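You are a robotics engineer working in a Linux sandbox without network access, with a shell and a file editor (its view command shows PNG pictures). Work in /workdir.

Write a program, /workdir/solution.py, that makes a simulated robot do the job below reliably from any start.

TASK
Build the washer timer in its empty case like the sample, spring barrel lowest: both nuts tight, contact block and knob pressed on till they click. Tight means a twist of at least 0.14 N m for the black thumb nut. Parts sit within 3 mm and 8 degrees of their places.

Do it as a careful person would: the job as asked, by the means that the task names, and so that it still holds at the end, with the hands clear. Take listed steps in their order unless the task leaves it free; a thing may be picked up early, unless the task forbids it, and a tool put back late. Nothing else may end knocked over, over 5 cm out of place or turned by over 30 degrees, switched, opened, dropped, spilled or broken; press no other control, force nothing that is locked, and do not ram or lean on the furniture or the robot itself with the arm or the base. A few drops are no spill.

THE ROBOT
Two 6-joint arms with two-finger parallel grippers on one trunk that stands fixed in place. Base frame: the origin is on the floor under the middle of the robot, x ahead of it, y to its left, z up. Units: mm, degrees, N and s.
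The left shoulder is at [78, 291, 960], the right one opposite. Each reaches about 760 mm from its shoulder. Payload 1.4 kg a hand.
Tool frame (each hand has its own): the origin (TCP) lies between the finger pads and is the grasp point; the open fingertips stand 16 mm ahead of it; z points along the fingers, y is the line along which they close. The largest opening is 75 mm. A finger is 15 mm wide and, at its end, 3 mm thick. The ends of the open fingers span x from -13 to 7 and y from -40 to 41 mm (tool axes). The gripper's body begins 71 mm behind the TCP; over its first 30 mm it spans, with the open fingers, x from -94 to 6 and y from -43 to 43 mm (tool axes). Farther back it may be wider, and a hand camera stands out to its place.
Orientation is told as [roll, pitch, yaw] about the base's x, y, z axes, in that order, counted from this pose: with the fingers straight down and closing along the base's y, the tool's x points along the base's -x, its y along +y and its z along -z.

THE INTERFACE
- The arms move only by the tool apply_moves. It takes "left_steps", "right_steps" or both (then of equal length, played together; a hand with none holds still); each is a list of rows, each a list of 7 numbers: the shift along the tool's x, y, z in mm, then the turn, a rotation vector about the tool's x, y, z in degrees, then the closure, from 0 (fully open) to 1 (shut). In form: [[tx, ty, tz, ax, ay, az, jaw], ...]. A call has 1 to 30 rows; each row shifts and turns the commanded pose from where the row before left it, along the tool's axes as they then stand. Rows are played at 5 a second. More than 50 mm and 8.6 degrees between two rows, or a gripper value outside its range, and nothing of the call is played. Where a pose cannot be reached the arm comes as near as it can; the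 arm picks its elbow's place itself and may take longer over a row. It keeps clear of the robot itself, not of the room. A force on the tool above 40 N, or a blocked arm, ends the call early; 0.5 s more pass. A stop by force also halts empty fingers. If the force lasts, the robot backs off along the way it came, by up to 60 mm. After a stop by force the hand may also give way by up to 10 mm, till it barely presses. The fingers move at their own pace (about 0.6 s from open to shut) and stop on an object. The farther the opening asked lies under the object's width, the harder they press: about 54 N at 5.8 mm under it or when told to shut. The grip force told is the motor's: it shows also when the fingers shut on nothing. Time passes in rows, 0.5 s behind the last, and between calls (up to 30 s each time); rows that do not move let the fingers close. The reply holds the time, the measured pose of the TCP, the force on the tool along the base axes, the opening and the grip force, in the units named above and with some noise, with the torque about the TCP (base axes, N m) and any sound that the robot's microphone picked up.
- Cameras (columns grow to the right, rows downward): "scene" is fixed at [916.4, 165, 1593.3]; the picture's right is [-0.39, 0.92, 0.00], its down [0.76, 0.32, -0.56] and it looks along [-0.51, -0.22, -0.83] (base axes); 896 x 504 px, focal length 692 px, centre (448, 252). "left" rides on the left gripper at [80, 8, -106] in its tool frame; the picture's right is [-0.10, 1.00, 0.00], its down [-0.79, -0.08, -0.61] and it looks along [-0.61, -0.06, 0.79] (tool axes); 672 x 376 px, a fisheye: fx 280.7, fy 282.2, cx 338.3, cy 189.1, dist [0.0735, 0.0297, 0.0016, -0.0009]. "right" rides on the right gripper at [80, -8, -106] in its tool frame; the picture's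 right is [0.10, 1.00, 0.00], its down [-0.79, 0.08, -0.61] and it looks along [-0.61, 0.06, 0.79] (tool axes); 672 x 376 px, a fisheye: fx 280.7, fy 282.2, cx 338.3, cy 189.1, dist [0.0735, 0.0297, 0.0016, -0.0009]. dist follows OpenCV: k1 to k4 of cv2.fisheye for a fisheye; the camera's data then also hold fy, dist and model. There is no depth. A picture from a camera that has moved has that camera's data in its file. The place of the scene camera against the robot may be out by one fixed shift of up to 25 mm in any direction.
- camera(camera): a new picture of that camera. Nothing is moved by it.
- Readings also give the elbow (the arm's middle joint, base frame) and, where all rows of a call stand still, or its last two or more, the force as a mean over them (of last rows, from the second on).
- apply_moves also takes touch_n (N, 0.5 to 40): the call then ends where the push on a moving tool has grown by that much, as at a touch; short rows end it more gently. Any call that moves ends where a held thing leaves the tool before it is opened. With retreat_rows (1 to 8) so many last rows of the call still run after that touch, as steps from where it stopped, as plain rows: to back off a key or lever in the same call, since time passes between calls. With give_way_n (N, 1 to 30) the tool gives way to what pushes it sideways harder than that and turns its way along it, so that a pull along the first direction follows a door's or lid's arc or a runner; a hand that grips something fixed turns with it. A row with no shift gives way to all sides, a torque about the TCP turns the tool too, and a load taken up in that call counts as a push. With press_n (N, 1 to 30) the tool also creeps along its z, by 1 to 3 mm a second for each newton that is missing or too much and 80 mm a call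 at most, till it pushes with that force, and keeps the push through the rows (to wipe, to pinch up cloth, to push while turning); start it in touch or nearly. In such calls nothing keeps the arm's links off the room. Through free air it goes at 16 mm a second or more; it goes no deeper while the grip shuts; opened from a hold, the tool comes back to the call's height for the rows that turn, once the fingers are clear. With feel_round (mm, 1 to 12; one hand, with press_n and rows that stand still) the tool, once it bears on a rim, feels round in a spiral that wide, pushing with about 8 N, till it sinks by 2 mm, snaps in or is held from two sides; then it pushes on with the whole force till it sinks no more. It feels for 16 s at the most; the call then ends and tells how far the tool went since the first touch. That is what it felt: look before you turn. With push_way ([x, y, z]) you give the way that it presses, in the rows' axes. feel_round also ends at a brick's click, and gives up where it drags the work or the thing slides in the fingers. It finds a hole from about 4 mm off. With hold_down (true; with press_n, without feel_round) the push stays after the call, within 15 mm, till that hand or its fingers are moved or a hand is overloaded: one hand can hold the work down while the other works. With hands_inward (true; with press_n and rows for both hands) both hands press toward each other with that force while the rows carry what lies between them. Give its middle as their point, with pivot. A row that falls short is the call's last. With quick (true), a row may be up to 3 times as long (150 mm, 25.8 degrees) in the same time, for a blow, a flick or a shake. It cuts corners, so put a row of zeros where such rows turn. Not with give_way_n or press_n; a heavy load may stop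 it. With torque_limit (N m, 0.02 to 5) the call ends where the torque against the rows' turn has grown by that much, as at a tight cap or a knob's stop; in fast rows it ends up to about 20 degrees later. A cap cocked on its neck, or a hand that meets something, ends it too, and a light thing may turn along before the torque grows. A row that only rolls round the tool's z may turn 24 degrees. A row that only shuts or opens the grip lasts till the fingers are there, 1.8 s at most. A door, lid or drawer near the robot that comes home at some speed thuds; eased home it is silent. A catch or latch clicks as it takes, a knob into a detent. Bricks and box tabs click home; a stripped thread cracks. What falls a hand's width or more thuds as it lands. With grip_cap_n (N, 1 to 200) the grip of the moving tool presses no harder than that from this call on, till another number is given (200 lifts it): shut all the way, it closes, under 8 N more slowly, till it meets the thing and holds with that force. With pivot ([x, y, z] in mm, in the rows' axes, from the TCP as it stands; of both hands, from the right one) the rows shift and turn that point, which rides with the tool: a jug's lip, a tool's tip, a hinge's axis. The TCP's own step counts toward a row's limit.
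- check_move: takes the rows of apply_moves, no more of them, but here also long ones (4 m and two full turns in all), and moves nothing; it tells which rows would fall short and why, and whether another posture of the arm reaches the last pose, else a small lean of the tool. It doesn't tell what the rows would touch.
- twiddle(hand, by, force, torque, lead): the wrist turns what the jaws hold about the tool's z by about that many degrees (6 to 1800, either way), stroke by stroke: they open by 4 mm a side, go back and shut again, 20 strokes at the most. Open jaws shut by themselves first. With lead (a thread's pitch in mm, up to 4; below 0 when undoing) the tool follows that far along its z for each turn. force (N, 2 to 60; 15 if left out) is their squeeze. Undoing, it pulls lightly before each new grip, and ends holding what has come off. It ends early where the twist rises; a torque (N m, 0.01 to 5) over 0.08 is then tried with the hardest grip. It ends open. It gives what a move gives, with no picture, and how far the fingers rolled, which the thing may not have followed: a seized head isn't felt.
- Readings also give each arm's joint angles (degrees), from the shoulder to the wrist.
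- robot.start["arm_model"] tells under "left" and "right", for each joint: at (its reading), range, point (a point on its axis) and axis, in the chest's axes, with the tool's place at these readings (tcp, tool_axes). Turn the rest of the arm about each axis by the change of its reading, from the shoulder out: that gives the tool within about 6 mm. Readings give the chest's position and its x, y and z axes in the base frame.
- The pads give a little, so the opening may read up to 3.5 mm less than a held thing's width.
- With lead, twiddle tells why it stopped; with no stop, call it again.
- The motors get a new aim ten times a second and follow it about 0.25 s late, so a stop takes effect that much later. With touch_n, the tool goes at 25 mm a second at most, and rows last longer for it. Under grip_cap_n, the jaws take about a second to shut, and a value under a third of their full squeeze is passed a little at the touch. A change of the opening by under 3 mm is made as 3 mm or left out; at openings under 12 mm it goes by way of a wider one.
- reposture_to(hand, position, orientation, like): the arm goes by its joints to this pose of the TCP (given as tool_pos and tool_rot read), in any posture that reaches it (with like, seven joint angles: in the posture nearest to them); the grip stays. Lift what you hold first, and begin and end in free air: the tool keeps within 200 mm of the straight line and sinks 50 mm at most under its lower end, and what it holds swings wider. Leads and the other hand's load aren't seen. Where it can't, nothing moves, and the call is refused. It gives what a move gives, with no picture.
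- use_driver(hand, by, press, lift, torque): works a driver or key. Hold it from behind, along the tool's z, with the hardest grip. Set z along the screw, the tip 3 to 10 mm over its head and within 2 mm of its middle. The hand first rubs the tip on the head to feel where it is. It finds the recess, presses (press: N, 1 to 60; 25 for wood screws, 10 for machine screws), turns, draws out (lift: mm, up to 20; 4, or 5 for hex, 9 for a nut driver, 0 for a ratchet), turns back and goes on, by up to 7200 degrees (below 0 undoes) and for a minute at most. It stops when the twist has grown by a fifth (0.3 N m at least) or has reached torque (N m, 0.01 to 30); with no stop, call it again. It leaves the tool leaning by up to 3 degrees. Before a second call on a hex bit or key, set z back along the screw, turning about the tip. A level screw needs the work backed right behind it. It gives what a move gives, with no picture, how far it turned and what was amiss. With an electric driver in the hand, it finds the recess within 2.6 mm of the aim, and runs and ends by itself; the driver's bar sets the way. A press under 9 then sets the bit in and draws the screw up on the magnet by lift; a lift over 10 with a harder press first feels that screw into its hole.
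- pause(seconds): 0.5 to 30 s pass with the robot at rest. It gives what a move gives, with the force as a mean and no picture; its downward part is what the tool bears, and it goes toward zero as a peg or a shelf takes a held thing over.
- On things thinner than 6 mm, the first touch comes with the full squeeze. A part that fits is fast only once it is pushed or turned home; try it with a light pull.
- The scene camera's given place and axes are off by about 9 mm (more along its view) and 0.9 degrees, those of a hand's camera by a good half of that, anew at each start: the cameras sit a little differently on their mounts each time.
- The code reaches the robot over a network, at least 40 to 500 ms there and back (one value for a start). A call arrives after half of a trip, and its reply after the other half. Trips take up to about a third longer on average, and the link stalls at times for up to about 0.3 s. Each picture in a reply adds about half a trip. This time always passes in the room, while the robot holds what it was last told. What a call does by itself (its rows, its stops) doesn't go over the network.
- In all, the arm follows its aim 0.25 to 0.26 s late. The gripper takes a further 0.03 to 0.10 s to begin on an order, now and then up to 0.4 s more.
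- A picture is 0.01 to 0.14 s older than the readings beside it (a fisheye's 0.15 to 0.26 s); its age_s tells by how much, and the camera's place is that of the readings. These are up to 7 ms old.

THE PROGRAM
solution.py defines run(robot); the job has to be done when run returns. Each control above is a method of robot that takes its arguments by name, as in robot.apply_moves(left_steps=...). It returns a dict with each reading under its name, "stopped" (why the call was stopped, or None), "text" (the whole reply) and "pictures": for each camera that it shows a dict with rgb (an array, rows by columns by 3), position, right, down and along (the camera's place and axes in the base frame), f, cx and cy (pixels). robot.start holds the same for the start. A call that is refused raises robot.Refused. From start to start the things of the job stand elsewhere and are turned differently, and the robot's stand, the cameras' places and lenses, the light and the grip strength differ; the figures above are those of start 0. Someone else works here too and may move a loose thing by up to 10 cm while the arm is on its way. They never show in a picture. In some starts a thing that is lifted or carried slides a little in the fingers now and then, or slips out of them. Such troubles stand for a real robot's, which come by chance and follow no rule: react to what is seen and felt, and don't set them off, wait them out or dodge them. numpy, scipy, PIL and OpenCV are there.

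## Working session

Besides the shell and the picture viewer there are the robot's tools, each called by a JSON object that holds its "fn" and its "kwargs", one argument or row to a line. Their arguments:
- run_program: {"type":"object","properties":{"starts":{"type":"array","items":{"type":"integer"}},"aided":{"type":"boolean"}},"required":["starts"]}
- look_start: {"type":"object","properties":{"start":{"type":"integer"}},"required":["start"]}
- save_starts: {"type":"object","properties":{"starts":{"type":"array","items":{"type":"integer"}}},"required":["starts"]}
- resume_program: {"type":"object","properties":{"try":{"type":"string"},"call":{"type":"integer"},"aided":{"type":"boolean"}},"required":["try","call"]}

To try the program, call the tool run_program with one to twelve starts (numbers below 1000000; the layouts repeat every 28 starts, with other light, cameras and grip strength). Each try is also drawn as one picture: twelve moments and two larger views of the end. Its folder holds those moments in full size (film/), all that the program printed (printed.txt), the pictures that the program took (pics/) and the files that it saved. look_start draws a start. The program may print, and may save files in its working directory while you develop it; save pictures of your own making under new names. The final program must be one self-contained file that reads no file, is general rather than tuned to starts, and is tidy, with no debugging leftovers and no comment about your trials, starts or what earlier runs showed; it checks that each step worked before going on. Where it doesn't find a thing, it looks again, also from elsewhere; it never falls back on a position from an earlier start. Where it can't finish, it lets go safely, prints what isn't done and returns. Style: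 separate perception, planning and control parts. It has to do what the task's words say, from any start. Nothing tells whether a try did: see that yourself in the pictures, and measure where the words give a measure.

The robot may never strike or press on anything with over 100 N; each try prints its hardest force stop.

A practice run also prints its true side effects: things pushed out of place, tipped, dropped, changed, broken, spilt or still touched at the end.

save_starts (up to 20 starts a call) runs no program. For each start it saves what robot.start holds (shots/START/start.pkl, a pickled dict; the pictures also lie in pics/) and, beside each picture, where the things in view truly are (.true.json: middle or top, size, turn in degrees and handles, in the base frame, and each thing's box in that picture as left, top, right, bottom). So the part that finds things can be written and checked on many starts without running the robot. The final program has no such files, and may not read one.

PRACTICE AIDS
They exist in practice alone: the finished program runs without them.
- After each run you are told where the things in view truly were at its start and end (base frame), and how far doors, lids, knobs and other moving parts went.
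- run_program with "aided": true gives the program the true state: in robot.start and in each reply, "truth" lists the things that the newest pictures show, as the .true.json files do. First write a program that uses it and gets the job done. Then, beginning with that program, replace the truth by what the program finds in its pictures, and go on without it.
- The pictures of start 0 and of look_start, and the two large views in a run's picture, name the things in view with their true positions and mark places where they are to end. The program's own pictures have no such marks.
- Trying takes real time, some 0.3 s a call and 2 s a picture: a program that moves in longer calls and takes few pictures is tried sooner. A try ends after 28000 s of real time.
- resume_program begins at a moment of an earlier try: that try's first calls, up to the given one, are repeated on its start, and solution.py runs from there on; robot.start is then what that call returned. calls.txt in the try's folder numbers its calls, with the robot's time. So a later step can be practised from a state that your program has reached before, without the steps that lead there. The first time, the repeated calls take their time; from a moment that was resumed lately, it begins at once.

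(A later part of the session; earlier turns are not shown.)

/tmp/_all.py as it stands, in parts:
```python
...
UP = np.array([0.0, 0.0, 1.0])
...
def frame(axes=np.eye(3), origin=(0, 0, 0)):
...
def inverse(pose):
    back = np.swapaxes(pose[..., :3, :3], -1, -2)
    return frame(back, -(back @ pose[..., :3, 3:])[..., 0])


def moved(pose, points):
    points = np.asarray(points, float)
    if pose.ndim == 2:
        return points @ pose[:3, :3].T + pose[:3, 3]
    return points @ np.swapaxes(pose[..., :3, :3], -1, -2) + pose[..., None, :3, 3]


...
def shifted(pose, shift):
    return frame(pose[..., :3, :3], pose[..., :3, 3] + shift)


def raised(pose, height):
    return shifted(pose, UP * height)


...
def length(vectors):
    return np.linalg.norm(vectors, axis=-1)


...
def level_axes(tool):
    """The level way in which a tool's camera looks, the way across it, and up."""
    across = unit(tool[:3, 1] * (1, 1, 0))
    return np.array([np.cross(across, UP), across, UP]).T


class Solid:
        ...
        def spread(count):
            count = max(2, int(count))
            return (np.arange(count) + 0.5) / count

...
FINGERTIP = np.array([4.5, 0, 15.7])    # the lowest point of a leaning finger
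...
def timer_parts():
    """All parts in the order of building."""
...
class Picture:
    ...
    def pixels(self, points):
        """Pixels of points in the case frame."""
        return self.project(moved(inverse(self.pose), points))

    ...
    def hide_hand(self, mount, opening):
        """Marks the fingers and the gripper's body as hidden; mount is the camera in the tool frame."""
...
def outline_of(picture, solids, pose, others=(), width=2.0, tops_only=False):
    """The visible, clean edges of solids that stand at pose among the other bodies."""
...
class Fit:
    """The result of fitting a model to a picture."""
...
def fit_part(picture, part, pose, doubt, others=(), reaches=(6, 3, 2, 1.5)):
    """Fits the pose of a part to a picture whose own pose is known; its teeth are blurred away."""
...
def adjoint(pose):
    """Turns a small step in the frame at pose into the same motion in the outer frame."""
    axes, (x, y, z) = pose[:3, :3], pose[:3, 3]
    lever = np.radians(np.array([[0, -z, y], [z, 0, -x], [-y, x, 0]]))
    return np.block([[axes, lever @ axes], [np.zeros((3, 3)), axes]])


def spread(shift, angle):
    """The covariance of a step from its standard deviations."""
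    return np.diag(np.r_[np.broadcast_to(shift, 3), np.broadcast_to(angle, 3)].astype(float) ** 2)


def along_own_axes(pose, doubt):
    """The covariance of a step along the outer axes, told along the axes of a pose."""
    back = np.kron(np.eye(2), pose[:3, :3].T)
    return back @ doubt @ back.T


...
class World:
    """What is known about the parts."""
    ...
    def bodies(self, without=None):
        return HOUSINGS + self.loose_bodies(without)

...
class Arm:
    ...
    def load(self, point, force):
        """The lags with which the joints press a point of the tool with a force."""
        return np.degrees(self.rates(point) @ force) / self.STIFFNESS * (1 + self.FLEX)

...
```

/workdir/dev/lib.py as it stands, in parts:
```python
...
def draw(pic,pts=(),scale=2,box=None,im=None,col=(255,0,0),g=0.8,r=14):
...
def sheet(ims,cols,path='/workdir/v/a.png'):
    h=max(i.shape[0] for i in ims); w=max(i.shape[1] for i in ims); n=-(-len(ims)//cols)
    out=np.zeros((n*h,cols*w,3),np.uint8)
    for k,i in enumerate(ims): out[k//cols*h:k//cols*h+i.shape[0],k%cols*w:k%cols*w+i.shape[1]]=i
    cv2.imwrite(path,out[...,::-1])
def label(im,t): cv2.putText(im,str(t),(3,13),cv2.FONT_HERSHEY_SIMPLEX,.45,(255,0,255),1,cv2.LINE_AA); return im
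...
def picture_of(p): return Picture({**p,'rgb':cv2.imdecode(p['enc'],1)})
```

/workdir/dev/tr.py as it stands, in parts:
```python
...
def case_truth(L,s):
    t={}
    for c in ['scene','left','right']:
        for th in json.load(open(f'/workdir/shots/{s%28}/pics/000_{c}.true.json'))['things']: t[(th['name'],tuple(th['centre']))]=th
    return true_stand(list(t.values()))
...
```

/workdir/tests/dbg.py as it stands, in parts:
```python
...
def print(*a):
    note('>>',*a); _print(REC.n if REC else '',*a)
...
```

```bash
cd /workdir; cat src/35_planning.py; cat dev/ed.py; cat tests/dbg.py; cat build.sh
```

```text
# ======================================================================================
# Planning: room for the hand, grips and routes
# ======================================================================================

class Relief:
    """The heights of the things on the table, each widened by several margins."""
    MARGINS = (1.5, 3, 5, 8, 22)
    CRAMP = np.array([np.inf, 5, 2, 0.7, 0, 0])     # the cost of keeping only so many of the margins
    CORNER, SIZE = np.array([-400, -500]), np.array([700, 1200])
    CLUTTER = Solid([(130, 300, -500, 700, 0, 35, "unknown")])

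    def __init__(self, bodies, part=None):
        """The pin or shaft that goes through the part is left out."""
        height = np.full(self.SIZE[::-1], -20, np.float32)
        hulls = [moved(pose, hull) for solid, pose in (*bodies, (self.CLUTTER, HERE)) if solid is not TRUNK
                 for hull in solid.hulls()]
        for hull in sorted(hulls, key=lambda points: points[:, 2].max()):
            if hull[:, 2].max() > 0.5:
                cv2.fillConvexPoly(height, cv2.convexHull(self._cells(hull)), float(hull[:, 2].max()))
        if part is not None and part.round:
            cv2.circle(height, self._cells(part.seat[:3, 3]).tolist(), int(part.widths[0] / 2 - 1), -20, -1)
        discs = (cv2.getStructuringElement(cv2.MORPH_ELLIPSE, (2 * int(m) + 1,) * 2) for m in self.MARGINS)
        self.layers = np.stack([cv2.dilate(height, disc) for disc in discs], -1)
        self.layers[..., -1] = np.maximum(self.layers[..., -1], 12)

    def _cells(self, points):
        return np.clip(np.round(points[..., :2]) - self.CORNER, 0, self.SIZE - 1).astype(np.int32)

    def depths(self, points):
        """How deep a set of points lies in the things, for each margin."""
        cells = self._cells(points)
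        return (self.layers[cells[..., 1], cells[..., 0]] - points[..., 2:].astype(np.float32)).max(-2)

    def cramp(self, points):
        return self.CRAMP[(self.depths(points) < -1).sum(-1)]

    def rise(self, points):
        """How far a set of points has to be raised to move sideways freely."""
        return np.maximum(self.depths(points)[..., -1] + 8, 0)


TRUNK_ROOM = 10.0


def trunk_gap(points):
    """How near a set of points in the base frame comes to the trunk."""
    return length(points - np.clip(points, *TRUNK.boxes[0].T)).min(-1)


def overhang(points):
    """How far a set of points in the base frame has to go forward before it can rise past the trunk."""
    front, side, top = TRUNK.boxes[0, :, 1] + TRUNK_ROOM
    under = (np.abs(points[..., 1]) < side) & (points[..., 2] < top)
    return np.maximum((front + TRUNK_ROOM - points[..., 0]) * under, 0).max(-1)


def way_out(model, points):
    """The shift that takes a set of points from under the trunk."""
    return overhang(moved(inverse(model.base()), points))[..., None] * model.base()[:3, 0]


def trunk_costs(model, tools, hand):
    """What the trunk adds to the cost of bringing the hand down to each tool pose."""
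    tools = inverse(model.base()) @ tools
    costs, near = np.zeros(len(tools)), np.flatnonzero(tools[:, 0, 3] < 400)
    points = moved(tools[near], hand[near])
    out = overhang(points)[:, None, None]
    gap = np.min([trunk_gap(points + out * (share, 0, 0) + height * UP)
                  for share, height in ((0, 0), (0, 20), (0.5, 35))], 0)
    hidden = trunk_gap(moved(raised(tools[near], 15), np.linspace(CAMERA_AT, FINGERTIP, 12)))
    costs[near] = np.where(gap < TRUNK_ROOM, np.inf, (np.maximum(25 - gap, 0) / 10) ** 2)
    costs[near] += out[:, 0, 0] / 30 + np.maximum(12 - hidden, 0) / 6
    return costs


def strain(model, tools):
    """The cost of the arm's posture at tool poses; inf where it cannot or should not go."""
    joints = model.joints_for(tools, rounds=2)
    elbow = joints[..., ELBOW] + min(model.state[model.OFFSET][ELBOW], 0)
    spare = np.minimum(joints - model.chain.limits[:, 0], model.chain.limits[:, 1] - joints).min(-1)
    outriggers = moved(inverse(model.base()) @ tools, [CAMERA_AT, (-44, 0, -166), (-94, 0, -90)])
    off_arms = (outriggers[..., 0] > 150).all(-1)
    cost = (np.maximum(48 - elbow, 0) / 10) ** 2 + (np.maximum(15 - spare, 0) / 8) ** 2
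    cost += ((joints[..., 4] - 90) / 50) ** 2
    return np.where((elbow > 28) & (elbow < 150) & (spare > 5) & off_arms, cost, np.inf)


def above_ground(tools, hand):
    """The tool poses, raised where the hand would reach into the mat or the table."""
    lowest = np.sum(tools[..., None, 2, :3] * hand, -1).min(-1) + tools[..., 2, 3]
    return shifted(tools, np.maximum(ground_at(tools[..., :3, 3]) + 0.2 - lowest, 0)[..., None] * UP)


def pose_costs(model, tools, openings, relief):
    """What it costs to bring the hand down to each tool pose; inf where that cannot be done."""
    flat, openings = tools.reshape(-1, 4, 4), np.broadcast_to(openings, tools.shape[:-2]).ravel()
    costs = np.full(len(flat), np.inf)
    steep = np.flatnonzero((flat[:, 2, 2] < -0.55) & (np.abs(flat[:, 2, 1]) < 0.4))
    for k in np.array_split(steep, len(steep) // 600 + 1):
        cost = strain(model, flat[k])
        k, cost = k[np.isfinite(cost)], cost[np.isfinite(cost)]
        if len(k):
            hand = hand_points(openings[k])
            low = above_ground(flat[k], hand)
            points = moved(low, hand)
            high = shifted(low, np.maximum(relief.rise(points), 30)[:, None] * UP + way_out(model, points))
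            tilt = np.degrees(np.arcsin(-low[:, 2, 0]))
            cost = np.maximum(cost, strain(model, high)) + relief.cramp(points) + ((tilt - 10) / 28) ** 2
            cost += (np.maximum(18 - points[:, SHUT_HAND[:, 3] == 0, 2].min(1), 0) / 10) ** 2
            cost += trunk_costs(model, low, hand)
            costs[k] = np.where(low[:, 2, 3] - flat[k, 2, 3] < 4, cost, np.inf)
    return costs.reshape(tools.shape[:-2])


@dataclass
class Transfer:
    """One arm takes a part with one grip and puts it somewhere."""
    side: str
    grip: np.ndarray        # the tool in the part's frame
    width: float            # of the part, between the fingers
    room: float             # how much wider the fingers open around it
    start: np.ndarray       # the part's poses
    end: np.ndarray
    final: bool             # the end is the part's seat
    cost: float             # of the whole route


TRANSFER_COST = 3.0
FINGER_ROOM, LEAST_ROOM = 12.0, 4.5


def turns_of(part, room):
    step = 360 if not part.round else 10 if room == FINGER_ROOM else 5
    return upright(np.zeros(3), np.arange(0.0, 360, step))


def grip_costs(part, places, models, relief, room=FINGER_ROOM):
    """The costs of holding a part, by place, arm, turn and grip."""
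    tools = places[:, None, None] @ turns_of(part, room)[:, None] @ part.grips
    return np.stack([pose_costs(model, tools, part.widths + room, relief) for model in models.values()], 1)


def is_hemmed_in(part, models, relief):
    return grip_costs(part, part.pose[None], models, relief).min() > 7


def resting_places(part, relief):
    """Poses in which a part can be put down on the mat between two transfers."""
    grid = ground_grid((-140, -130), (50, 270), 10).reshape(-1, 3)
    spots = []
    for spot in grid[relief.depths(grid[:, None] + 36 * ALL_ROUND[:, :3, 0] * np.tile([1, 0.5], 18)[:, None])[:, 3] < 0]:
        if all(length(spot - other) > 45 for other in spots):
            spots.append(spot)
    spots = upright(np.reshape(spots, (-1, 3)))
    if part.round:
        return spots
    stances = [LYING, LEANING] if part.kind == "block" else [HERE]
    places = (spots[:, None, None] @ ALL_ROUND[::2, None] @ np.array(stances)).reshape(-1, 4, 4)
    outline = moved(places, part.solid.points[::4])
    return places[(relief.depths(outline)[:, 3] < 0) & (ground_at(outline) == 0).all(-1)]


def plan_transfer(part, models, relief, shunned=(), room=FINGER_ROOM, aside=False):
    """The first transfer of the cheapest route of a part to its seat; None if there is no route.

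    models holds the ArmModel of each side; shunned lists earlier transfers that went wrong; aside asks
    for a route by way of a resting place.
    """
    sides, turns = list(models), turns_of(part, room)
    places = np.array([part.pose, part.seat])
    costs = grip_costs(part, places, models, relief, room)
    if not np.isfinite(costs[0].min()):
        return None
    if not part.round:
        square = np.abs(part.grips[:, :2, 1]).max(1) > 0.99
        awkward = (length(part.grips[:, :2, 3]) / 30) ** 2 + (part.kind == "block") * (part.grips[:, 2, 0] / 0.55) ** 4
        costs[1] += np.where(square, awkward, np.inf)
    for transfer in shunned:
        for place, failed in enumerate((transfer.start, transfer.end)):
            off = step_of(inverse(failed @ transfer.grip) @ places[place] @ turns[:, None] @ part.grips)
            costs[place, sides.index(transfer.side)] += 2 * np.exp(-(length(off) / 25) ** 2)
    if aside or costs.min(2).sum(0).min() > TRANSFER_COST + 2:
        rests = resting_places(part, relief)
        rests = rests[length(step_of(inverse(part.pose) @ rests)) > 15]
        places = np.concatenate([places, rests])
        costs = np.concatenate([costs, grip_costs(part, rests, models, relief, room)])

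    best = costs.min(2)
    to_go = np.where(np.arange(len(places)) == 1, 0, np.inf)
    for _ in range(3):
        onward = (best + to_go[:, None, None]).min(0)
        to_go = np.minimum(to_go, (best + onward).min((1, 2)) + TRANSFER_COST)
    totals = best[0] + best + to_go[:, None, None] + TRANSFER_COST
    totals[:1 + aside] = np.inf
    if not np.isfinite(totals.min()):
        return None
    place, side, grip = np.unravel_index(totals.argmin(), totals.shape)
    start, end = (places[k] @ turns[costs[k, side, :, grip].argmin()] for k in (0, place))
    return Transfer(sides[side], part.grips[grip], part.widths[grip], room, start, end, place == 1, totals.min())


@dataclass
class Pull:
    """One arm hooks a part from behind with its fingers a little open and draws it over the mat."""
    side: str
    opening: float
    hook: np.ndarray        # the tool behind the part
    way: np.ndarray         # the shift of the part
    cost: float             # with the transfer that follows


HOOK_GAP = 6.0


def hooks(part, bearing):
    """Tool poses in which the backs of the fingers can draw a part along a bearing, and how awkward each is."""
    grid = np.meshgrid(np.arange(15.0, 51, 5), np.arange(-20.0, 21, 10), np.arange(-16.0, 17, 8))
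    tilt, skew, roll = (values.ravel() for values in grid)
    corners = moved(part.pose, part.corners)
    tip = np.array([*corners.mean(0)[:2], 0.7 * corners[:, 2].min() + 0.3 * corners[:, 2].max()])
    facing = about_z(bearing + 180 + skew)
    forward = facing[:, :, 0]
    beyond = ((forward + np.outer(np.tan(np.radians(tilt)), UP)) @ (corners - tip).T).max(1)
    axes = facing @ turn(np.outer(roll, (1, 0, 0))) @ tool_axes(tilt, 0.0)
    return frame(axes, tip + beyond[:, None] * forward - axes @ FINGERTIP), (skew / 20) ** 2 + (roll / 12) ** 2


def plan_pull(part, models, relief, later):
    """The cheapest pull that brings a part to where a hand can take it among the later things, or None."""
    middle = moved(part.pose, part.solid.middle)
    core = middle + 0.7 * (moved(part.pose, part.solid.points) - middle)
    opening = 0.7 * length(part.corners[:, :2]).max()
    stations, pulls = np.arange(-HOOK_GAP, 190, 9), []
    for bearing in np.arange(0.0, 360, 5):
        ways = stations[:, None] * about_z(bearing)[:, 0]
        ways = ways[:1 + np.cumprod(relief.depths(core + ways[1:, None])[:, 0] < 0).sum()]
        tools, awkward = hooks(part, bearing)
        tools = shifted(tools, ways[:, None])
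        for side, model in models.items():
            usable = np.isfinite(pose_costs(model, tools[0], opening, relief))
            if len(ways) > 4 and usable.any():
                costs = np.maximum.accumulate(pose_costs(model, tools[:, usable], opening, relief)) + awkward[usable]
                pulls += [Pull(side, opening, tools[0, usable][costs[k].argmin()], ways[k],
                               costs[k].min() + stations[k] / 80 + 2.5 * TRANSFER_COST) for k in range(4, len(ways), 3)]
    pulls = sorted((pull for pull in pulls if np.isfinite(pull.cost)), key=lambda pull: pull.cost)[:40]
    for pull in pulls:
        pull.cost += grip_costs(part, shifted(part.pose, pull.way)[None], models, later).min()
    return min((pull for pull in pulls if np.isfinite(pull.cost)), key=lambda pull: pull.cost, default=None)


def plan_move(part, models, relief, failed, later=None):
    """The next Transfer or Pull for a part, or None; given the relief of later things, it is only moved clear."""
    shunned, aside = [move for move in failed if isinstance(move, Transfer)], later is not None
    transfer = plan_transfer(part, models, relief, shunned, FINGER_ROOM, aside)
    if transfer is not None and len(failed) < 4 and not is_hemmed_in(part, models, relief):
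        return transfer
    transfer = transfer or plan_transfer(part, models, relief, shunned, LEAST_ROOM, aside)
    pull = plan_pull(part, models, relief, later or relief) if part.pose[2, 3] < 7 else None
    moves = sorted(filter(None, (transfer, pull)), key=lambda move: move.cost)
    return moves[len(failed) // 2 % len(moves)] if moves else None


@dataclass
class Strokes:
    """How an arm turns a nut: with one grip, from the first heading down to the last."""
    side: str
    seat: np.ndarray
    grip: np.ndarray
    first: float
    last: float

    def tools(self, headings):
        return turned(self.seat, headings) @ self.grip

    def arc(self, start, end):
        return self.tools(np.linspace(start, end, int(abs(end - start) / 14) + 2))

    def heading_of(self, tool):
        middle = (self.first + self.last) / 2
        return middle + wrapped(yaw_of(level_axes(tool)) - middle)


def plan_strokes(nut, models, relief):
    """The longest strokes that an arm can make on a nut on its stud; None if there are none."""
    headings = np.arange(-360.0, 360, 5)
    grips = pinches(4)
    tools = turned(nut.seat, headings)[:, None] @ grips
    best, strokes = 0, None
    for side, model in models.items():
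        costs = pose_costs(model, tools, nut.widths[0] + FINGER_ROOM, relief)
        for grip, cost in zip(grips, costs.T):
            for steps in range(6, 37, 2):
                worst = np.lib.stride_tricks.sliding_window_view(cost, steps + 1).max(1)
                worth = steps / (worst.min() + 4)
                if worth > best:
                    last = headings[worst.argmin()]
                    best, strokes = worth, Strokes(side, nut.seat, grip, last + 5 * steps, last)
    return strokes


def plan_view(model, mount, bodies, target, distance, elevation, swing=0.0):
    """A tool pose whose camera looks at a target as nearly as the arm allows from a distance and an elevation;
    swing turns the line of sight away from that from the shoulder."""
    bearing = np.degrees(np.arctan2(*(target - model.shoulder_at)[1::-1])) + swing
    changes = np.stack(np.meshgrid(np.arange(-40, 301, 20), np.arange(-30, 31, 5), np.arange(-60, 61, 10)), -1)
    farther, steeper, aside = changes.reshape(-1, 3).T
    sight = mount[:3, :3] @ turn((13, 0, 0)) @ UP      # passes over the fingertips
    axes = tool_axes(np.degrees(np.arcsin(sight[2])) - elevation - steeper, bearing + aside)
    eyes = target - (distance + farther)[:, None] * (axes @ sight)
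    tools = frame(axes, eyes - axes @ mount[:3, 3])
    to_base, relief, hand = inverse(model.base()), Relief(bodies), hand_points(FULL_OPENING)
    costs = strain(model, tools) + (farther / 50) ** 2 + (steeper / 10) ** 2 + (aside / 20) ** 2
    costs += (np.maximum(TRUNK.boxes[0, 0, 1] + 40 - moved(to_base, eyes)[:, 0], 0) / 12) ** 2
    usable = (k for k in np.argsort(costs)[:np.isfinite(costs).sum()]
              if not relief.rise(moved(raised(tools[k], -25), hand)) and trunk_gap(moved(to_base @ tools[k], hand)) > 25)
    for k in usable:
        if cast(bodies, eyes[k], unit(target - eyes[k])[None])[0][0] > length(target - eyes[k]) - 35:
            return tools[k]
    return None
def sub(f,a,b,n=1):
    f='/workdir/src/'+f if '/' not in f else f
    s=open(f).read(); assert a in s,(f,a); open(f,'w').write(s.replace(a,b) if n==0 else s.replace(a,b,n))
def span(f,a,b,new):
    """replace from marker a up to (not including) marker b"""
    f='/workdir/src/'+f if '/' not in f else f
    s=open(f).read(); i=s.index(a); j=s.index(b,i) if b else len(s); open(f,'w').write(s[:i]+new+s[j:])


# ---- dev only
import pickle, time, os, traceback
np.set_printoptions(suppress=True,precision=1,linewidth=220,formatter={'float':lambda x:f'{x:.1f}'})
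class Rec:
    def __init__(s,robot,start=None):
        s.robot=robot; s.start=start or robot.start; s.Refused=robot.Refused; s.log=[]; s.t=0; s.n=0; s.pics=0
    def __getattr__(s,name):
        f=getattr(s.robot,name)
        def call(**kw):
            r=f(**kw); s.n+=1; s.pics+=name=='camera'
            s.log.append((name,kw,{k:v for k,v in r.items() if k!='pictures'},{c:{k:(v if k!='rgb' else cv2.imencode('.png',v)[1]) for k,v in p.items()} for c,p in (r.get('pictures') or {}).items()}))
            s.t=r.get('time_s',s.t)
            e=extra(r) if name!='camera' else []
            if e: note('  !!',*e)
            return r
        return call
    def save(s): pickle.dump(dict(start=s.start,log=s.log,shots=SHOTS),open('log.pkl','wb'))
def extra(r):
    return [l for l in r['text'].split('\n') if l and not l.startswith(('left_','right_','time','chest','right joints','left joints','truth','stops so far'))]
def desc(T): return f'{np.degrees(np.arcsin(-T[2,0])):.0f}/{wrapped(np.degrees(np.arctan2(T[1,1],T[0,1]))-90):.0f}'
REC=None; SHOTS={}
NOTES=open('notes.txt','a')
_print=print
def note(*a): _print(f'{REC.n}|{REC.t:.0f}' if REC else '',*a,flush=True,file=NOTES)
def print(*a):
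    note('>>',*a); _print(REC.n if REC else '',*a)
def dump_state(obj,path):
    class P(pickle.Pickler):
        def persistent_id(s,o):
            if o is REC: return ('robot',)
            if isinstance(o,type) and globals().get(o.__name__) is o: return ('cls',o.__name__)
    with open(path,'wb') as f: P(f).dump(obj)
def load_state(path):
    class U(pickle.Unpickler):
        def persistent_load(s,k): return REC if k[0]=='robot' else globals()[k[1]]
    return U(open(path,'rb')).load()
def checkpoint(job,name):
    dump_state((job,REC.n),f'state_{REC.n}.pkl'); note('checkpoint',name)
_look=Hand.look
def _loc(self,wide=False):
    f=picture=_look(self,wide)
    SHOTS[REC.n]=dict(pose=picture.pose,mount=self.arm.mount,opening=picture.opening,parts=[p.pose for p in self.world.parts],held=self.held if self.part else None,index=self.world.parts.index(self.part) if self.part else None,at=len(REC.log)-1,base=self.world.base)
    return f
Hand.look=_loc
_run=run
def run(robot):
    global REC
    REC=Rec(robot)
    try:
        if RESUME:
            job,REC.n=load_state(RESUME); fresh=timer_parts()
            for p,q in zip(job.world.parts,fresh): q.pose,q.done,q.mounted,q.score=p.pose,p.done,p.mounted,0
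            job.world.parts=fresh
            global Job
            keep=Job; Job=lambda r: job
        _run(REC)
    except Exception: traceback.print_exc(file=__import__('sys').stdout)
    finally: note('END pics',REC.pics); REC.save()
#!/bin/bash
# ./build.sh final | ./build.sh dev ["ONLY list"] [resume state path]
cd /workdir
if [ "$1" = final ]; then cat src/[0-9]*.py | grep -v '#DBG$' > solution.py
else cat src/[0-9]*.py tests/dbg.py > solution.py; echo "ONLY=[$2]; RESUME='$3'" >> solution.py; fi
python3 -c "import ast;ast.parse(open('solution.py').read())"; wc -l solution.py
```

```bash
cd /workdir; sed -n 1,135p src/10_geometry.py; cat dev/lib.py; cat dev/hs2.py; cat dev/tr.py
```

```text
"""Builds the washer timer in its empty case.

Lengths are in mm, angles in degrees. Poses are 4x4 matrices in the case frame: its origin lies on
the mat under the middle of the empty case, x points away from the contact block's side, y from the
sample to the empty case, z up.
"""
import re
from dataclasses import dataclass, field

import cv2
import numpy as np
from scipy.spatial.transform import Rotation


# ======================================================================================
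# Geometry
# ======================================================================================

UP = np.array([0.0, 0.0, 1.0])


def turn(vector):
    """Rotation matrices of rotation vectors."""
    vector = np.asarray(vector, float)
    flat = Rotation.from_rotvec(np.radians(vector.reshape(-1, 3))).as_matrix()
    return flat.reshape(vector.shape[:-1] + (3, 3))


def rotvec(axes):
    """Rotation vectors of rotation matrices."""
    flat = Rotation.from_matrix(axes.reshape(-1, 3, 3)).as_rotvec(degrees=True)
    return flat.reshape(axes.shape[:-1])


def frame(axes=np.eye(3), origin=(0, 0, 0)):
    origin = np.asarray(origin, float)
    pose = np.zeros(np.broadcast_shapes(axes.shape[:-2], origin.shape[:-1]) + (4, 4))
    pose[..., :3, :3] = axes
    pose[..., :3, 3] = origin
    pose[..., 3, 3] = 1
    return pose


def inverse(pose):
    back = np.swapaxes(pose[..., :3, :3], -1, -2)
    return frame(back, -(back @ pose[..., :3, 3:])[..., 0])


def moved(pose, points):
    points = np.asarray(points, float)
    if pose.ndim == 2:
        return points @ pose[:3, :3].T + pose[:3, 3]
    return points @ np.swapaxes(pose[..., :3, :3], -1, -2) + pose[..., None, :3, 3]


def nudge(step):
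    """The pose of a shift and a rotation vector."""
    step = np.asarray(step, float)
    return frame(turn(step[..., 3:]), step[..., :3])


def step_of(pose):
    """The shift and the rotation vector of a pose."""
    return np.concatenate([pose[..., :3, 3], rotvec(pose[..., :3, :3])], -1)


def shifted(pose, shift):
    return frame(pose[..., :3, :3], pose[..., :3, 3] + shift)


def raised(pose, height):
    return shifted(pose, UP * height)


def about_z(angle):
    return turn(np.asarray(angle, float)[..., None] * UP)


def upright(origin, yaw=0.0):
    return frame(about_z(yaw), origin)


def yaw_of(pose):
    return np.degrees(np.arctan2(pose[..., 1, 0], pose[..., 0, 0]))


def lean_of(pose):
    return np.degrees(np.arccos(np.clip(pose[..., 2, 2], -1, 1)))


def wrapped(angle):
    return (angle + 180) % 360 - 180


def length(vectors):
    return np.linalg.norm(vectors, axis=-1)


def unit(vectors):
    return vectors / np.maximum(length(vectors), 1e-9)[..., None]


def between(start, end, share):
    """Poses on the straight way from start to end."""
    share = np.asarray(share, float)[..., None]
    axes = turn(share * rotvec(end[:3, :3] @ start[:3, :3].T)) @ start[:3, :3]
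    return frame(axes, start[:3, 3] + share * (end[:3, 3] - start[:3, 3]))


FINGERS_DOWN = np.diag([-1.0, 1.0, -1.0])


def tool_axes(tilt, heading):
    """Fingers that close level and lean by tilt towards the heading; the camera is behind them."""
    return about_z(heading) @ turn(np.asarray(tilt, float)[..., None] * (0, -1, 0)) @ FINGERS_DOWN


def level_axes(tool):
    """The level way in which a tool's camera looks, the way across it, and up."""
    across = unit(tool[:3, 1] * (1, 1, 0))
    return np.array([np.cross(across, UP), across, UP]).T


class Solid:
    """A rigid thing made of boxes (x0, x1, y0, y1, z0, z1, stuff) and of cylinders along z
    (x, y, radius, z0, z1, stuff)."""

    def __init__(self, boxes=(), cylinders=(), spacing=3.0):
        self.boxes = np.array([b[:6] for b in boxes], float).reshape(-1, 3, 2)
        self.cylinders = np.array([c[:5] for c in cylinders], float).reshape(-1, 5)
        self.stuff = np.array([STUFFS.index(p[-1]) for p in (*boxes, *cylinders)])
        self._lay_edges(spacing)
        self.middle = (self.points.min(0) + self.points.max(0)) / 2
        self.radius = length(self.points - self.middle).max() + 1

"""dev: load the source parts as one namespace"""
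import glob,sys,pickle,json,os,time
_src=''.join(open(f).read() for f in sorted(glob.glob('/workdir/src/[0-9]*.py')))+'\ndef note(*a): print(*a)\n'
open('/tmp/_all.py','w').write(_src)
exec(compile(_src,'/tmp/_all.py','exec'))
np.set_printoptions(suppress=True,precision=2,linewidth=200)
def start_of(s): return pickle.load(open(f'/workdir/shots/{s}/start.pkl','rb'))
def rpy2R(r): return Rotation.from_euler('xyz',r,degrees=True).as_matrix()@FINGERS_DOWN
def read_pose(r,h): return frame(rpy2R(r[h+'_tool_rot']),r[h+'_tool_pos'])
def draw(pic,pts=(),scale=2,box=None,im=None,col=(255,0,0),g=0.8,r=14):
    H,W=pic.image.shape[:2]; box=np.array(box if box is not None else (0,0,W,H)).astype(int)
    if im is None:
        M=np.array([[scale,0,(0.5-box[0])*scale-.5],[0,scale,(0.5-box[1])*scale-.5]],float)
        im=cv2.warpAffine((255*pic.image**g).astype(np.uint8),M,(int((box[2]-box[0])*scale),int((box[3]-box[1])*scale)),flags=cv2.INTER_CUBIC)
    for u in pts:
        q=(u-box[:2]+.5)*scale-.5
        if np.abs(q).max()<5000: cv2.circle(im,(int(round(q[0]*16)),int(round(q[1]*16))),r,col,-1,cv2.LINE_AA,4)
    return im
def sheet(ims,cols,path='/workdir/v/a.png'):
    h=max(i.shape[0] for i in ims); w=max(i.shape[1] for i in ims); n=-(-len(ims)//cols)
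    out=np.zeros((n*h,cols*w,3),np.uint8)
    for k,i in enumerate(ims): out[k//cols*h:k//cols*h+i.shape[0],k%cols*w:k%cols*w+i.shape[1]]=i
    cv2.imwrite(path,out[...,::-1])
def label(im,t): cv2.putText(im,str(t),(3,13),cv2.FONT_HERSHEY_SIMPLEX,.45,(255,0,255),1,cv2.LINE_AA); return im
def load(run):
    L=pickle.load(open(f'/workdir/runs/{run}/log.pkl','rb'))
    for n,kw,r,ps in L['log']:
        for p in ps.values(): p['enc']=p['rgb']
    return L
def picture_of(p): return Picture({**p,'rgb':cv2.imdecode(p['enc'],1)})
"""reading change during the grip vs. true shift"""
exec(open('/workdir/dev/tr.py').read().split("if __name__")[0])
P=timer_parts()
for d in sorted(glob.glob(f'/workdir/runs/{sys.argv[1]}*')):
    run=d.split('/')[-1]; L=load(run); S=case_truth(L,int(run.split('start')[1])); last=None; prev=None
    for n,s in L['shots'].items():
        k=s['index']
        if k is not None and last is None:
            r=L['log'][s['at']][2]; tool=s['pose']@inverse(s['mount']); q=tool@s['held']; m=moved(q,P[k].solid.middle)
            ts=[t for t in r.get('truth',[]) if P[k].name in t['name']]
            side=L['log'][s['at']][1]['camera']
            if ts:
                t=min(ts,key=lambda t:length(moved(S,t['centre'])-m)); e=(moved(S,t['centre'])-m)@level_axes(tool)
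                i=prev['at']; a=read_pose(L['log'][i-1][2],side); bs=[read_pose(L['log'][i+j][2],side) for j in (1,2)]
                t0=prev['pose']@inverse(prev['mount']); tip=moved(t0,FINGERTIP)[2]
                # error of the part's estimate before the grip
                r0=L['log'][i][2]; ts0=[t for t in r0.get('truth',[]) if P[k].name in t['name']]
                m0=moved(t0@s['held'],P[k].solid.middle); e0=min(((moved(S,t['centre'])-m0)@level_axes(t0) for t in ts0),key=length) if ts0 else np.zeros(3)
                print(run[-2:],n,P[k].name[:5],f'{np.degrees(np.arcsin(-tool[2,0])):3.0f}','err',e.round(0),'before',e0.round(0),'moved',*[((moved(b,FINGERTIP)-moved(a,FINGERTIP))@level_axes(a)).round(1) for b in bs],f'tip {tip:.1f}', 'heldx/z',moved(s['held'],P[k].solid.middle)[::2].round(0),'BIG' if max(abs(e[0]),abs(e[2]))>2.5 else '')
        last=k; prev=s
"""python3 tr.py run name n0 n1: truth of a part in the case frame at the picture calls"""
exec(open('/workdir/dev/lib.py').read()); exec(open('/workdir/tests/rec.py').read())
def case_truth(L,s):
    t={}
    for c in ['scene','left','right']:
        for th in json.load(open(f'/workdir/shots/{s%28}/pics/000_{c}.true.json'))['things']: t[(th['name'],tuple(th['centre']))]=th
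    return true_stand(list(t.values()))
if __name__=='__main__':
    run=glob.glob(f'/workdir/runs/{sys.argv[1]}*')[0].split('/')[-1]; L=load(run); S=case_truth(L,int(run.split('start')[1]))
    for n,s in L['shots'].items():
        if int(sys.argv[3])<=n<=int(sys.argv[4]):
            r=L['log'][s['at']][2]; tool=s['pose']@inverse(s['mount']); o=''
            if s['index'] is not None: q=tool@s['held']; o=f"believed {moved(q,timer_parts()[s['index']].solid.middle).round(1)} lean {lean_of(q):.0f}"
            print(n,[(moved(S,t['centre']).round(1).tolist(),t.get('tilt'),t['yaw']) for t in r.get('truth',[]) if sys.argv[2] in t['name']],o)
```

```bash
cd /workdir/dev; python3 hs2.py 025 2>&1 | grep -E "BIG" | head -40
```

```text
40 100 yello  20 err [0. 0. 3.] before [-0.  0. -0.] moved [-0.4  0.6 -1.7] [-0.4  0.6 -1.7] tip 3.6 heldx/z [ 3. 16.] BIG
40 119 blue   29 err [3. 1. 0.] before [ 0.  0. -0.] moved [-1.  -0.3 -1.4] [-0.9 -0.2 -1.4] tip 5.1 heldx/z [ 2. 15.] BIG
40 163 brass  31 err [-5.  0.  1.] before [-4. -0.  2.] moved [ 2.3 -0.2 -0.1] [ 2.8 -0.2  0.1] tip 4.3 heldx/z [ 3. 19.] BIG
40 322 conta  10 err [1. 1. 3.] before [-0. -0.  0.] moved [-1.3 -0.1 -2.1] [-1.3 -0.1 -2.1] tip 13.6 heldx/z [ 1. 15.] BIG
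40 381 top p  29 err [7. 0. 0.] before [ 5. -1. -1.] moved [-1.5 -0.3 -2.5] [-1.3 -0.2 -2.4] tip 10.0 heldx/z [ 2. 13.] BIG
40 499 top p  34 err [ 7. -1. -3.] before [ 6.  0. -2.] moved [-0.4  0.  -0.5] [-0.6 -0.1 -0.8] tip 7.6 heldx/z [18. -1.] BIG
40 544 thumb  25 err [4. 1. 3.] before [ 1. -2. -0.] moved [-1.3 -0.5 -2.7] [-1.4 -0.6 -2.9] tip 4.0 heldx/z [ 4. 14.] BIG
40 734 thumb  36 err [-5. -0.  3.] before [-5. -3.  2.] moved [ 0.1  0.2 -1.2] [ 0.2 -0.1 -1.2] tip 0.6 heldx/z [ 3. 14.] BIG
41 107 yello  17 err [-3.  0.  0.] before [-2.  2. -0.] moved [1.5 3.3 0.2] [1.8 3.2 0.3] tip 3.4 heldx/z [-0. 15.] BIG
41 157 blue   19 err [-3.  0. -0.] before [-1.  0. -0.] moved [ 2.6 -0.1  0.1] [ 2.7 -0.1  0.1] tip 1.3 heldx/z [ 3. 13.] BIG
41 333 conta  28 err [3. 1. 3.] before [0. 2. 1.] moved [-1.5  0.  -3.5] [-1.5 -0.1 -3.5] tip 12.0 heldx/z [ 0. 16.] BIG
41 386 top p  28 err [5. 1. 1.] before [ -2. -18.   0.] moved [ 0.1  0.1 -1.1] [ 0.4  0.4 -1.2] tip 5.9 heldx/z [-52.  41.] BIG
41 405 top p  19 err [-4. -0.  2.] before [-0. -4.  0.] moved [ 3.3 -6.5 -0.4] [ 3.5 -6.5 -0.5] tip 1.3 heldx/z [-1. 17.] BIG
41 596 thumb  30 err [ 1.  0. -6.] before [ 1. -3. -0.] moved [-1.  -0.6 -2. ] [-0.9 -0.7 -2. ] tip 2.1 heldx/z [ 1. 13.] BIG
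42 444 top p  37 err [  7. -14.   4.] before [  3. -14.  -1.] moved [-1.4 -1.1 -5.1] [-1.3 -1.1 -5.1] tip 6.1 heldx/z [-47.  47.] BIG
44 67 white  30 err [-3.  0. -1.] before [-0. -0. -0.] moved [2.6 0.4 0.2] [2.7 0.5 0.2] tip 4.5 heldx/z [ 2. 14.] BIG
44 210 conta   9 err [ 0. -0.  4.] before [-1. -0.  0.] moved [-0.5 -1.  -3.3] [-0.6 -1.  -3.2] tip 14.3 heldx/z [-1. 16.] BIG
45 144 switc  25 err [ 3.  0. -0.] before [ 0.  2. -0.] moved [ 0.  -2.9 -0.1] [ 0.  -3.  -0.1] tip -0.3 heldx/z [ 1. 12.] BIG
45 214 conta -38 err [-1. -0.  3.] before [-1.  0.  0.] moved [2.7 0.7 0.1] [2.8 0.5 0.1] tip 1.3 heldx/z [-1. 14.] BIG
45 271 top p  10 err [ 0. -1.  3.] before [-2. -1.  2.] moved [ 0.3  1.6 -2.5] [-0.   1.6 -2.5] tip 5.1 heldx/z [-1. 11.] BIG
45 289 thumb  10 err [ 3. -0.  3.] before [ 1. -2. -0.] moved [-1.4  0.  -2.6] [-1.4  0.1 -2.6] tip 3.1 heldx/z [ 1. 13.] BIG
46 145 white -20 err [-4.  0. -1.] before [-3. -1. -0.] moved [-1.5  0.1  1.7] [-1.8  0.1  1.8] tip 4.2 heldx/z [ 0. 14.] BIG
46 268 conta   9 err [ 2. -0.  4.] before [ 1. -1. -1.] moved [-1.  -0.8 -3.8] [-0.8 -1.1 -3.6] tip 3.6 heldx/z [ 0. 13.] BIG
46 300 conta  10 err [0. 0. 3.] before [ 0. -0.  0.] moved [-0.4 -0.1 -2.2] [-0.4 -0.1 -2.2] tip 13.1 heldx/z [ 2. 14.] BIG
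46 480 thumb -10 err [ 0. -1.  3.] before [ 0. -0. -0.] moved [-1.6 -0.7 -1.5] [-1.4 -0.8 -1.5] tip 3.5 heldx/z [-0. 12.] BIG
46 591 knob  14 err [ 1. -0.  3.] before [ 0. -2. -0.] moved [-1.5 -0.5 -2.8] [-1.4 -0.6 -2.9] tip 7.2 heldx/z [ 2. 14.] BIG
47 229 top p  10 err [ 0. -0.  4.] before [-2.  1.  2.] moved [-0.4  1.6 -2.6] [-0.4  1.6 -2.6] tip 3.4 heldx/z [-0. 10.] BIG
47 351 thumb  19 err [2. 1. 3.] before [ 1. -1. -1.] moved [-0.3  0.2 -2.3] [-0.4  1.3 -2.4] tip 2.2 heldx/z [-0. 13.] BIG
48 162 switc  28 err [-0. -0.  3.] before [-0. -2. -0.] moved [ 0.1 -1.7 -2.2] [ 0.2 -2.  -2.2] tip 3.2 heldx/z [ 3. 15.] BIG
50 232 top p  24 err [ 3. -5.  1.] before [ -3. -17.   1.] moved [ 0.4  0.2 -1. ] [ 0.1  0.5 -1. ] tip 5.9 heldx/z [-56.  37.] BIG
50 430 thumb   9 err [ 2. -0.  3.] before [ 1. -0. -0.] moved [-1.8  0.3 -2.8] [-1.7  0.7 -2.9] tip 2.9 heldx/z [ 1. 13.] BIG
51 208 conta  10 err [-4. -0.  6.] before [-3. -0.  3.] moved [-0.8  4.4 -2.2] [-0.8  4.1 -2.2] tip 1.9 heldx/z [ 1. 15.] BIG
51 242 conta  10 err [2. 0. 4.] before [ 0.  0. -0.] moved [-2.6 -0.  -3.2] [-2.6 -0.2 -3.2] tip 14.0 heldx/z [ 3. 15.] BIG
51 511 knob -10 err [-0.  0.  3.] before [ 1.  0. -0.] moved [-1.  -0.3 -1.9] [-1.  -0.8 -2. ] tip 8.6 heldx/z [ 0. 14.] BIG
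```

```bash
cd /workdir/dev; cat > hl.py <<'EOF'
"""collect held-part pictures with truth -> /tmp/held.pkl"""
exec(open('/workdir/dev/tr.py').read().split("if __name__")[0])
P=timer_parts(); out=[]
for d in sorted(glob.glob(f'/workdir/runs/{sys.argv[1]}*')):
    run=d.split('/')[-1]; L=load(run); S=case_truth(L,int(run.split('start')[1])); cnt=0; last=None
    for n,s in L['shots'].items():
        k=s['index']
        cnt=cnt+1 if k==last else 0; last=k
        if k is None or cnt>2: continue
        name,kw,r,ps=L['log'][s['at']]
        tool=s['pose']@inverse(s['mount']); q=tool@s['held']; m=moved(q,P[k].solid.middle)
        ts=[t for t in r.get('truth',[]) if P[k].name in t['name']]
        if not ts: continue
        t=min(ts,key=lambda t:length(moved(S,t['centre'])-m))
        if length(moved(S,t['centre'])-m)>25: continue
        p=dict(ps[kw['camera']]); p.pop('rgb')
        out.append(dict(run=run,n=n,k=k,cnt=cnt,pic=p,shot=s,true=moved(S,t['centre']),tilt=t.get('tilt')))
pickle.dump(out,open('/tmp/held.pkl','wb')); print(len(out))
import collections
for k in range(11):
    E=np.array([(o['true']-moved(o['shot']['pose']@inverse(o['shot']['mount'])@o['shot']['held'],P[k].solid.middle))@level_axes(o['shot']['pose']@inverse(o['shot']['mount'])) for o in out if o['k']==k and o['cnt']>0])
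    print(P[k].name,len(E),np.median(E,0),np.percentile(np.abs(E-np.median(E,0)),80,axis=0))
EOF
python3 hl.py 025
```

```text
277
spring barrel 12 [0.11 0.42 0.32] [0.92 0.98 1.13]
white gear 14 [-0.72 -0.2   0.61] [0.95 0.5  1.1 ]
yellow gear 12 [-0.8   0.19  0.68] [0.81 0.53 0.65]
blue gear 13 [-0.42  0.02 -0.04] [1.13 0.82 0.63]
brass gear 12 [-1.19  0.06  0.39] [1.22 0.73 0.71]
switch cam 13 [-0.3   0.26  0.37] [1.4  0.8  1.09]
contact block 20 [-0.31  0.07  0.14] [1.55 0.68 1.36]
top plate 15 [ 0.12 -0.12  0.99] [1.97 0.54 1.28]
thumb nut 13 [ 0.33 -0.2  -0.06] [2.89 0.38 1.22]
thumb nut 9 [ 1.02 -0.35 -2.21] [1.06 0.93 2.57]
knob 7 [-1.16  0.07  1.02] [1.36 0.48 1.78]
```

```bash
cd /workdir/dev; cat > hl2.py <<'EOF'
exec(open('/workdir/dev/lib.py').read())
import multiprocessing as mp
D=pickle.load(open('/tmp/held.pkl','rb')); P=timer_parts()
def setup(o):
    s=o['shot']; pic=picture_of(o['pic']); pic.pose=s['pose']; pic.hide_hand(s['mount'],s['opening'])
    W=World(); W.base=s['base']
    for p,q in zip(W.parts,s['parts']): p.pose=q
    part=W.parts[o['k']]; tool=s['pose']@inverse(s['mount']); pose=tool@s['held']
    true=shifted(pose,o['true']-moved(pose,part.solid.middle))
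    return pic,part,tool,true,W.bodies(part)
def old(picture,part,tool,held,others):
    to_part = adjoint(inverse(held)) @ adjoint(frame(origin=FINGERTIP))
    steady = spread((0.5, 0.3, 0.3), (0.3, 0.5, 0.3))
    slid = spread((1, 0.3, 1), (0.3, 4, 0.3)) + along_own_axes(tool, spread((0, 0, 4), 0))
    fits = [fit_part(picture, part, tool @ held, to_part @ doubt @ to_part.T, others, reaches)
            for doubt, reaches in ((steady, (3, 2, 1.5)), (slid, (12, 8, 5, 3, 2, 1.5)))]
    fit = fits[bool(fits[1].support > 1.25 * fits[0].support + 0.05)]
    return fit if fit.support>0.2 else Fit(tool@held)
def new(picture,part,tool,held,others):
    to_part = adjoint(inverse(held)) @ adjoint(frame(origin=FINGERTIP))
    steady = to_part @ spread((0.7, 0.3, 0.5), (0.3, 0.5, 0.3)) @ to_part.T
    slid = to_part @ (spread((1, 0.3, 1), (0.3, 2, 0.3)) + along_own_axes(tool, spread((0, 0, 2), 0))) @ to_part.T
    fit = fit_part(picture, part, tool @ held, steady, others, (3, 2, 1.5))
    if fit.support<0.75:
        other = max((fit_part(picture, part, raised(tool @ held, drop), slid, others, (5, 3, 2, 1.5)) for drop in (3,0,-3,-6,-9,-12)),key=lambda f:f.support)
        if other.support > 1.25*fit.support+0.05: fit=other
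    return fit if fit.support>0.2 else Fit(tool@held)
def one(i):
    o=D[i]; pic,part,tool,true,others=setup(o); rng=np.random.default_rng(i); ax=level_axes(tool); res=[]
    for slide in (0,4,8):
        start=shifted(true,ax@(rng.normal(size=3)*(1,0.3,0.8))+slide*UP)
        for f in ALGS:
            fit=f(pic,part,tool,inverse(tool)@start,others)
            res.append([*((moved(fit.pose,part.solid.middle)-o['true'])@ax),fit.support,fit.count])
    return np.reshape(res,(3,len(ALGS),5))
ALGS=[old,new]
if __name__=='__main__':
    I=[i for i,o in enumerate(D) if o['cnt']<2]
    t=time.time(); R=np.array(mp.Pool(2).map(one,I)); print(time.time()-t); K=np.array([D[i]['k'] for i in I])
    pickle.dump((I,R),open('/tmp/hl2.pkl','wb'))
    for k in range(11):
        print(P[k].name[:6],(K==k).sum(),*[' | '+' '.join(f"{np.mean(length(R[K==k,s,a,:3])>3):.2f}({np.median(length(R[K==k,s,a,:3])):.1f})" for a in range(len(ALGS))) for s in range(3)],np.percentile(R[K==k,0,-1,3],[10,50]))
EOF
OMP_NUM_THREADS=1 python3 hl2.py
```

```text
73.65894556045532
spring 24  | 0.00(1.0) 0.00(0.9)  | 0.17(1.4) 0.08(1.2)  | 0.96(8.0) 0.08(0.8) [0.54 0.78]
white  23  | 0.00(0.9) 0.00(0.9)  | 0.17(1.7) 0.17(1.4)  | 0.57(5.5) 0.17(1.4) [0.38 0.58]
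yellow 22  | 0.00(1.0) 0.00(1.0)  | 0.14(1.4) 0.14(1.1)  | 0.41(1.7) 0.05(0.8) [0.64 0.72]
blue g 22  | 0.05(1.0) 0.05(1.0)  | 0.50(3.0) 0.36(2.5)  | 0.45(2.4) 0.14(1.1) [0.5  0.67]
brass  22  | 0.00(0.7) 0.00(0.7)  | 0.18(1.3) 0.18(1.8)  | 0.18(1.5) 0.00(0.9) [0.68 0.75]
switch 22  | 0.00(0.8) 0.00(0.8)  | 0.36(2.4) 0.41(2.5)  | 0.73(7.8) 0.09(1.0) [0.73 0.84]
contac 41  | 0.00(0.8) 0.00(0.8)  | 0.24(1.5) 0.17(1.3)  | 0.46(2.6) 0.00(0.9) [0.59 0.82]
top pl 27  | 0.04(0.9) 0.15(0.8)  | 0.11(1.1) 0.26(1.2)  | 0.41(2.2) 0.22(1.1) [0.52 0.74]
thumb  22  | 0.00(0.8) 0.00(0.8)  | 0.64(4.3) 0.05(0.9)  | 0.86(8.3) 0.00(0.9) [0.4  0.66]
thumb  15  | 0.00(1.0) 0.00(1.0)  | 0.60(3.6) 0.07(1.1)  | 0.87(7.9) 0.00(1.0) [0.23 0.34]
knob 12  | 0.08(1.0) 0.08(0.9)  | 0.17(1.5) 0.17(1.2)  | 0.42(2.0) 0.00(1.4) [0.27 0.47]
```

```bash
cd /workdir/dev; cat > hl3.py <<'EOF'
exec(open('/workdir/dev/hl2.py').read().split("def one")[0])
def one(i):
    o=D[i]; picture,part,tool,true,others=setup(o); rng=np.random.default_rng(i); ax=level_axes(tool); res=[]
    for slide in (0,2.5,4,8):
        start=shifted(true,ax@(rng.normal(size=3)*(1,0.3,0.8))+slide*UP); held=inverse(tool)@start
        to_part = adjoint(inverse(held)) @ adjoint(frame(origin=FINGERTIP))
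        steady = to_part @ spread((0.7, 0.3, 0.5), (0.3, 0.5, 0.3)) @ to_part.T
        slid = to_part @ (spread((1, 0.3, 1), (0.3, 2, 0.3)) + along_own_axes(tool, spread((0, 0, 2), 0))) @ to_part.T
        fits = [fit_part(picture, part, start, steady, others, (3, 2, 1.5))]+[fit_part(picture, part, raised(start, drop), slid, others, (5, 3, 2, 1.5)) for drop in (3,0,-3,-6,-9,-12)]
        res.append([[*((moved(fit.pose,part.solid.middle)-o['true'])@ax),fit.support,fit.count] for fit in fits+[Fit(start)]])
    return res
if __name__=='__main__':
    I=[i for i,o in enumerate(D) if o['cnt']<2]
    R=np.array(mp.Pool(2).map(one,I)); pickle.dump((I,R),open('/tmp/hl3.pkl','wb'))
EOF
OMP_NUM_THREADS=1 python3 hl3.py; cat > hl4.py <<'EOF'
exec(open('/workdir/dev/hl2.py').read().split("def setup")[0])
I,R=pickle.load(open('/tmp/hl3.pkl','rb')); K=np.array([D[i]['k'] for i in I])
def pick(a,b,p):
    sc=R[...,3]*(R[...,4]/np.maximum(R[...,4].max(-1,keepdims=True),1))**p
    j=sc[...,1:7].argmax(-1)+1; best=np.take_along_axis(sc,j[...,None],-1)[...,0]
    j=np.where(best>a*sc[...,0]+b,j,0); j=np.where(np.take_along_axis(R[...,3],j[...,None],-1)[...,0]>0.2,j,7)
    return np.take_along_axis(R,j[...,None,None],2)[:,:,0],j
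for a,b,p in [(1.25,.05,0),(1.1,.05,0),(1,.05,0),(1,.02,0),(1.25,.05,1),(1.1,.05,1),(1,.05,1),(1,.05,.5)]:
    E,j=pick(a,b,p); e=length(E[...,:3])
    print(a,b,p,(e[K!=7]>2.5).mean(0).round(3),np.mean(e[K!=7],0),'plate',(e[K==7]>2.5).mean(0))
E,j=pick(1.1,.05,0)
for n in np.flatnonzero(length(E[:,0,:3])>2.5): print(D[I[n]]['run'],D[I[n]]['n'],K[n],D[I[n]]['tilt'],j[n,0],E[n,0],R[n,0,0],R[n,0,7,:3])
EOF
python3 hl4.py
```

```text
1.25 0.05 0 [0.03 0.22 0.28 0.12] [0.97 1.77 1.83 1.59] plate [0.19 0.19 0.3  0.26]
1.1 0.05 0 [0.03 0.2  0.22 0.11] [0.98 1.71 1.66 1.48] plate [0.22 0.22 0.26 0.26]
1 0.05 0 [0.05 0.17 0.17 0.1 ] [1.08 1.64 1.5  1.44] plate [0.22 0.26 0.26 0.26]
1 0.02 0 [0.06 0.14 0.14 0.1 ] [1.16 1.54 1.44 1.43] plate [0.22 0.26 0.26 0.26]
1.25 0.05 1 [0.03 0.23 0.29 0.11] [0.98 1.79 1.85 1.45] plate [0.07 0.19 0.26 0.26]
1.1 0.05 1 [0.04 0.19 0.23 0.11] [0.99 1.7  1.7  1.42] plate [0.19 0.22 0.26 0.26]
1 0.05 1 [0.05 0.16 0.18 0.11] [1.12 1.62 1.56 1.4 ] plate [0.19 0.22 0.26 0.26]
1 0.05 0.5 [0.05 0.16 0.17 0.11] [1.13 1.62 1.51 1.46] plate [0.22 0.26 0.3  0.22]
025_start40 211 6 90 3 [  1.54  -0.92  -1.81   0.45 106.  ] [  2.73  -0.86   1.34   0.12 101.  ] [ 1.83 -0.92  0.77]
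025_start40 546 8 0 0 [-2.4  -0.91  0.45  0.66 51.  ] [-2.4  -0.91  0.45  0.66 51.  ] [-1.93 -0.91  0.92]
025_start42 444 7 1 1 [-0.45  0.33  5.94  0.37 93.  ] [ -1.01   0.79   0.57   0.2  111.  ] [-0.57  0.53  0.78]
025_start42 496 7 1 4 [ -0.61  -0.05  -4.07   0.73 208.  ] [ -0.06  -0.44   0.76   0.36 238.  ] [ 0.43 -0.17  2.12]
025_start44 117 3 1 4 [-0.52 -1.39  2.77  0.86 82.  ] [ 0.97 -1.02 -0.84  0.54 78.  ] [ 0.12  0.22 -1.05]
025_start44 512 10 0 4 [ 2.87 -0.2  -4.4   0.27 76.  ] [ 3.25  0.02  1.77  0.11 74.  ] [2.92 0.02 1.61]
025_start45 66 1 1 0 [-2.57 -0.03 -1.17  0.34 70.  ] [-2.57 -0.03 -1.17  0.34 70.  ] [-1.33  0.28 -0.46]
025_start45 271 7 1 2 [ -0.63   0.29  -3.81   0.71 256.  ] [ -1.71  -0.8    0.26   0.34 243.  ] [-2.51 -0.81 -0.16]
025_start45 273 7 1 5 [ -0.62   0.42  -3.68   0.79 254.  ] [ -0.6    0.73   0.09   0.66 242.  ] [0.07 0.03 1.86]
025_start46 480 9 1 3 [ 1.23  0.08 -2.38  0.23 47.  ] [ 0.32  0.06  0.3   0.12 49.  ] [1.46 0.13 0.52]
025_start47 229 7 0 6 [ -0.6   -0.14  -4.13   0.75 220.  ] [ -0.6    0.18   0.13   0.6  208.  ] [-0.5  -0.22  0.86]
025_start47 231 7 0 4 [  0.22   1.62  -4.59   0.81 246.  ] [  0.15   0.34  -0.36   0.47 213.  ] [ 0.98 -0.03  0.18]
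025_start48 400 8 0 0 [ 2.02 -0.11 -1.59  0.74 50.  ] [ 2.02 -0.11 -1.59  0.74 50.  ] [ 1.93 -0.18 -1.66]
```

```bash
cd /workdir/dev; cat > hl5.py <<'EOF'
exec(open('/workdir/dev/hl2.py').read().split("def old")[0])
ims=[]
for run,n in [('47',231),('45',273),('42',496),('47',229)]:
    o=[o for o in D if o['run'].endswith(run) and o['n']==n][0]
    pic,part,tool,true,others=setup(o)
    ol=outline_of(pic,[part.solid],true,others,tops_only=True)
    box=(150,20,550,300)
    ims.append(label(draw(pic,pic.pixels(moved(true,ol.points))[::2],2,box,r=10),f'{run} {n}'))
sheet(ims,2)
EOF
python3 hl5.py
```

```text
(no output)
```

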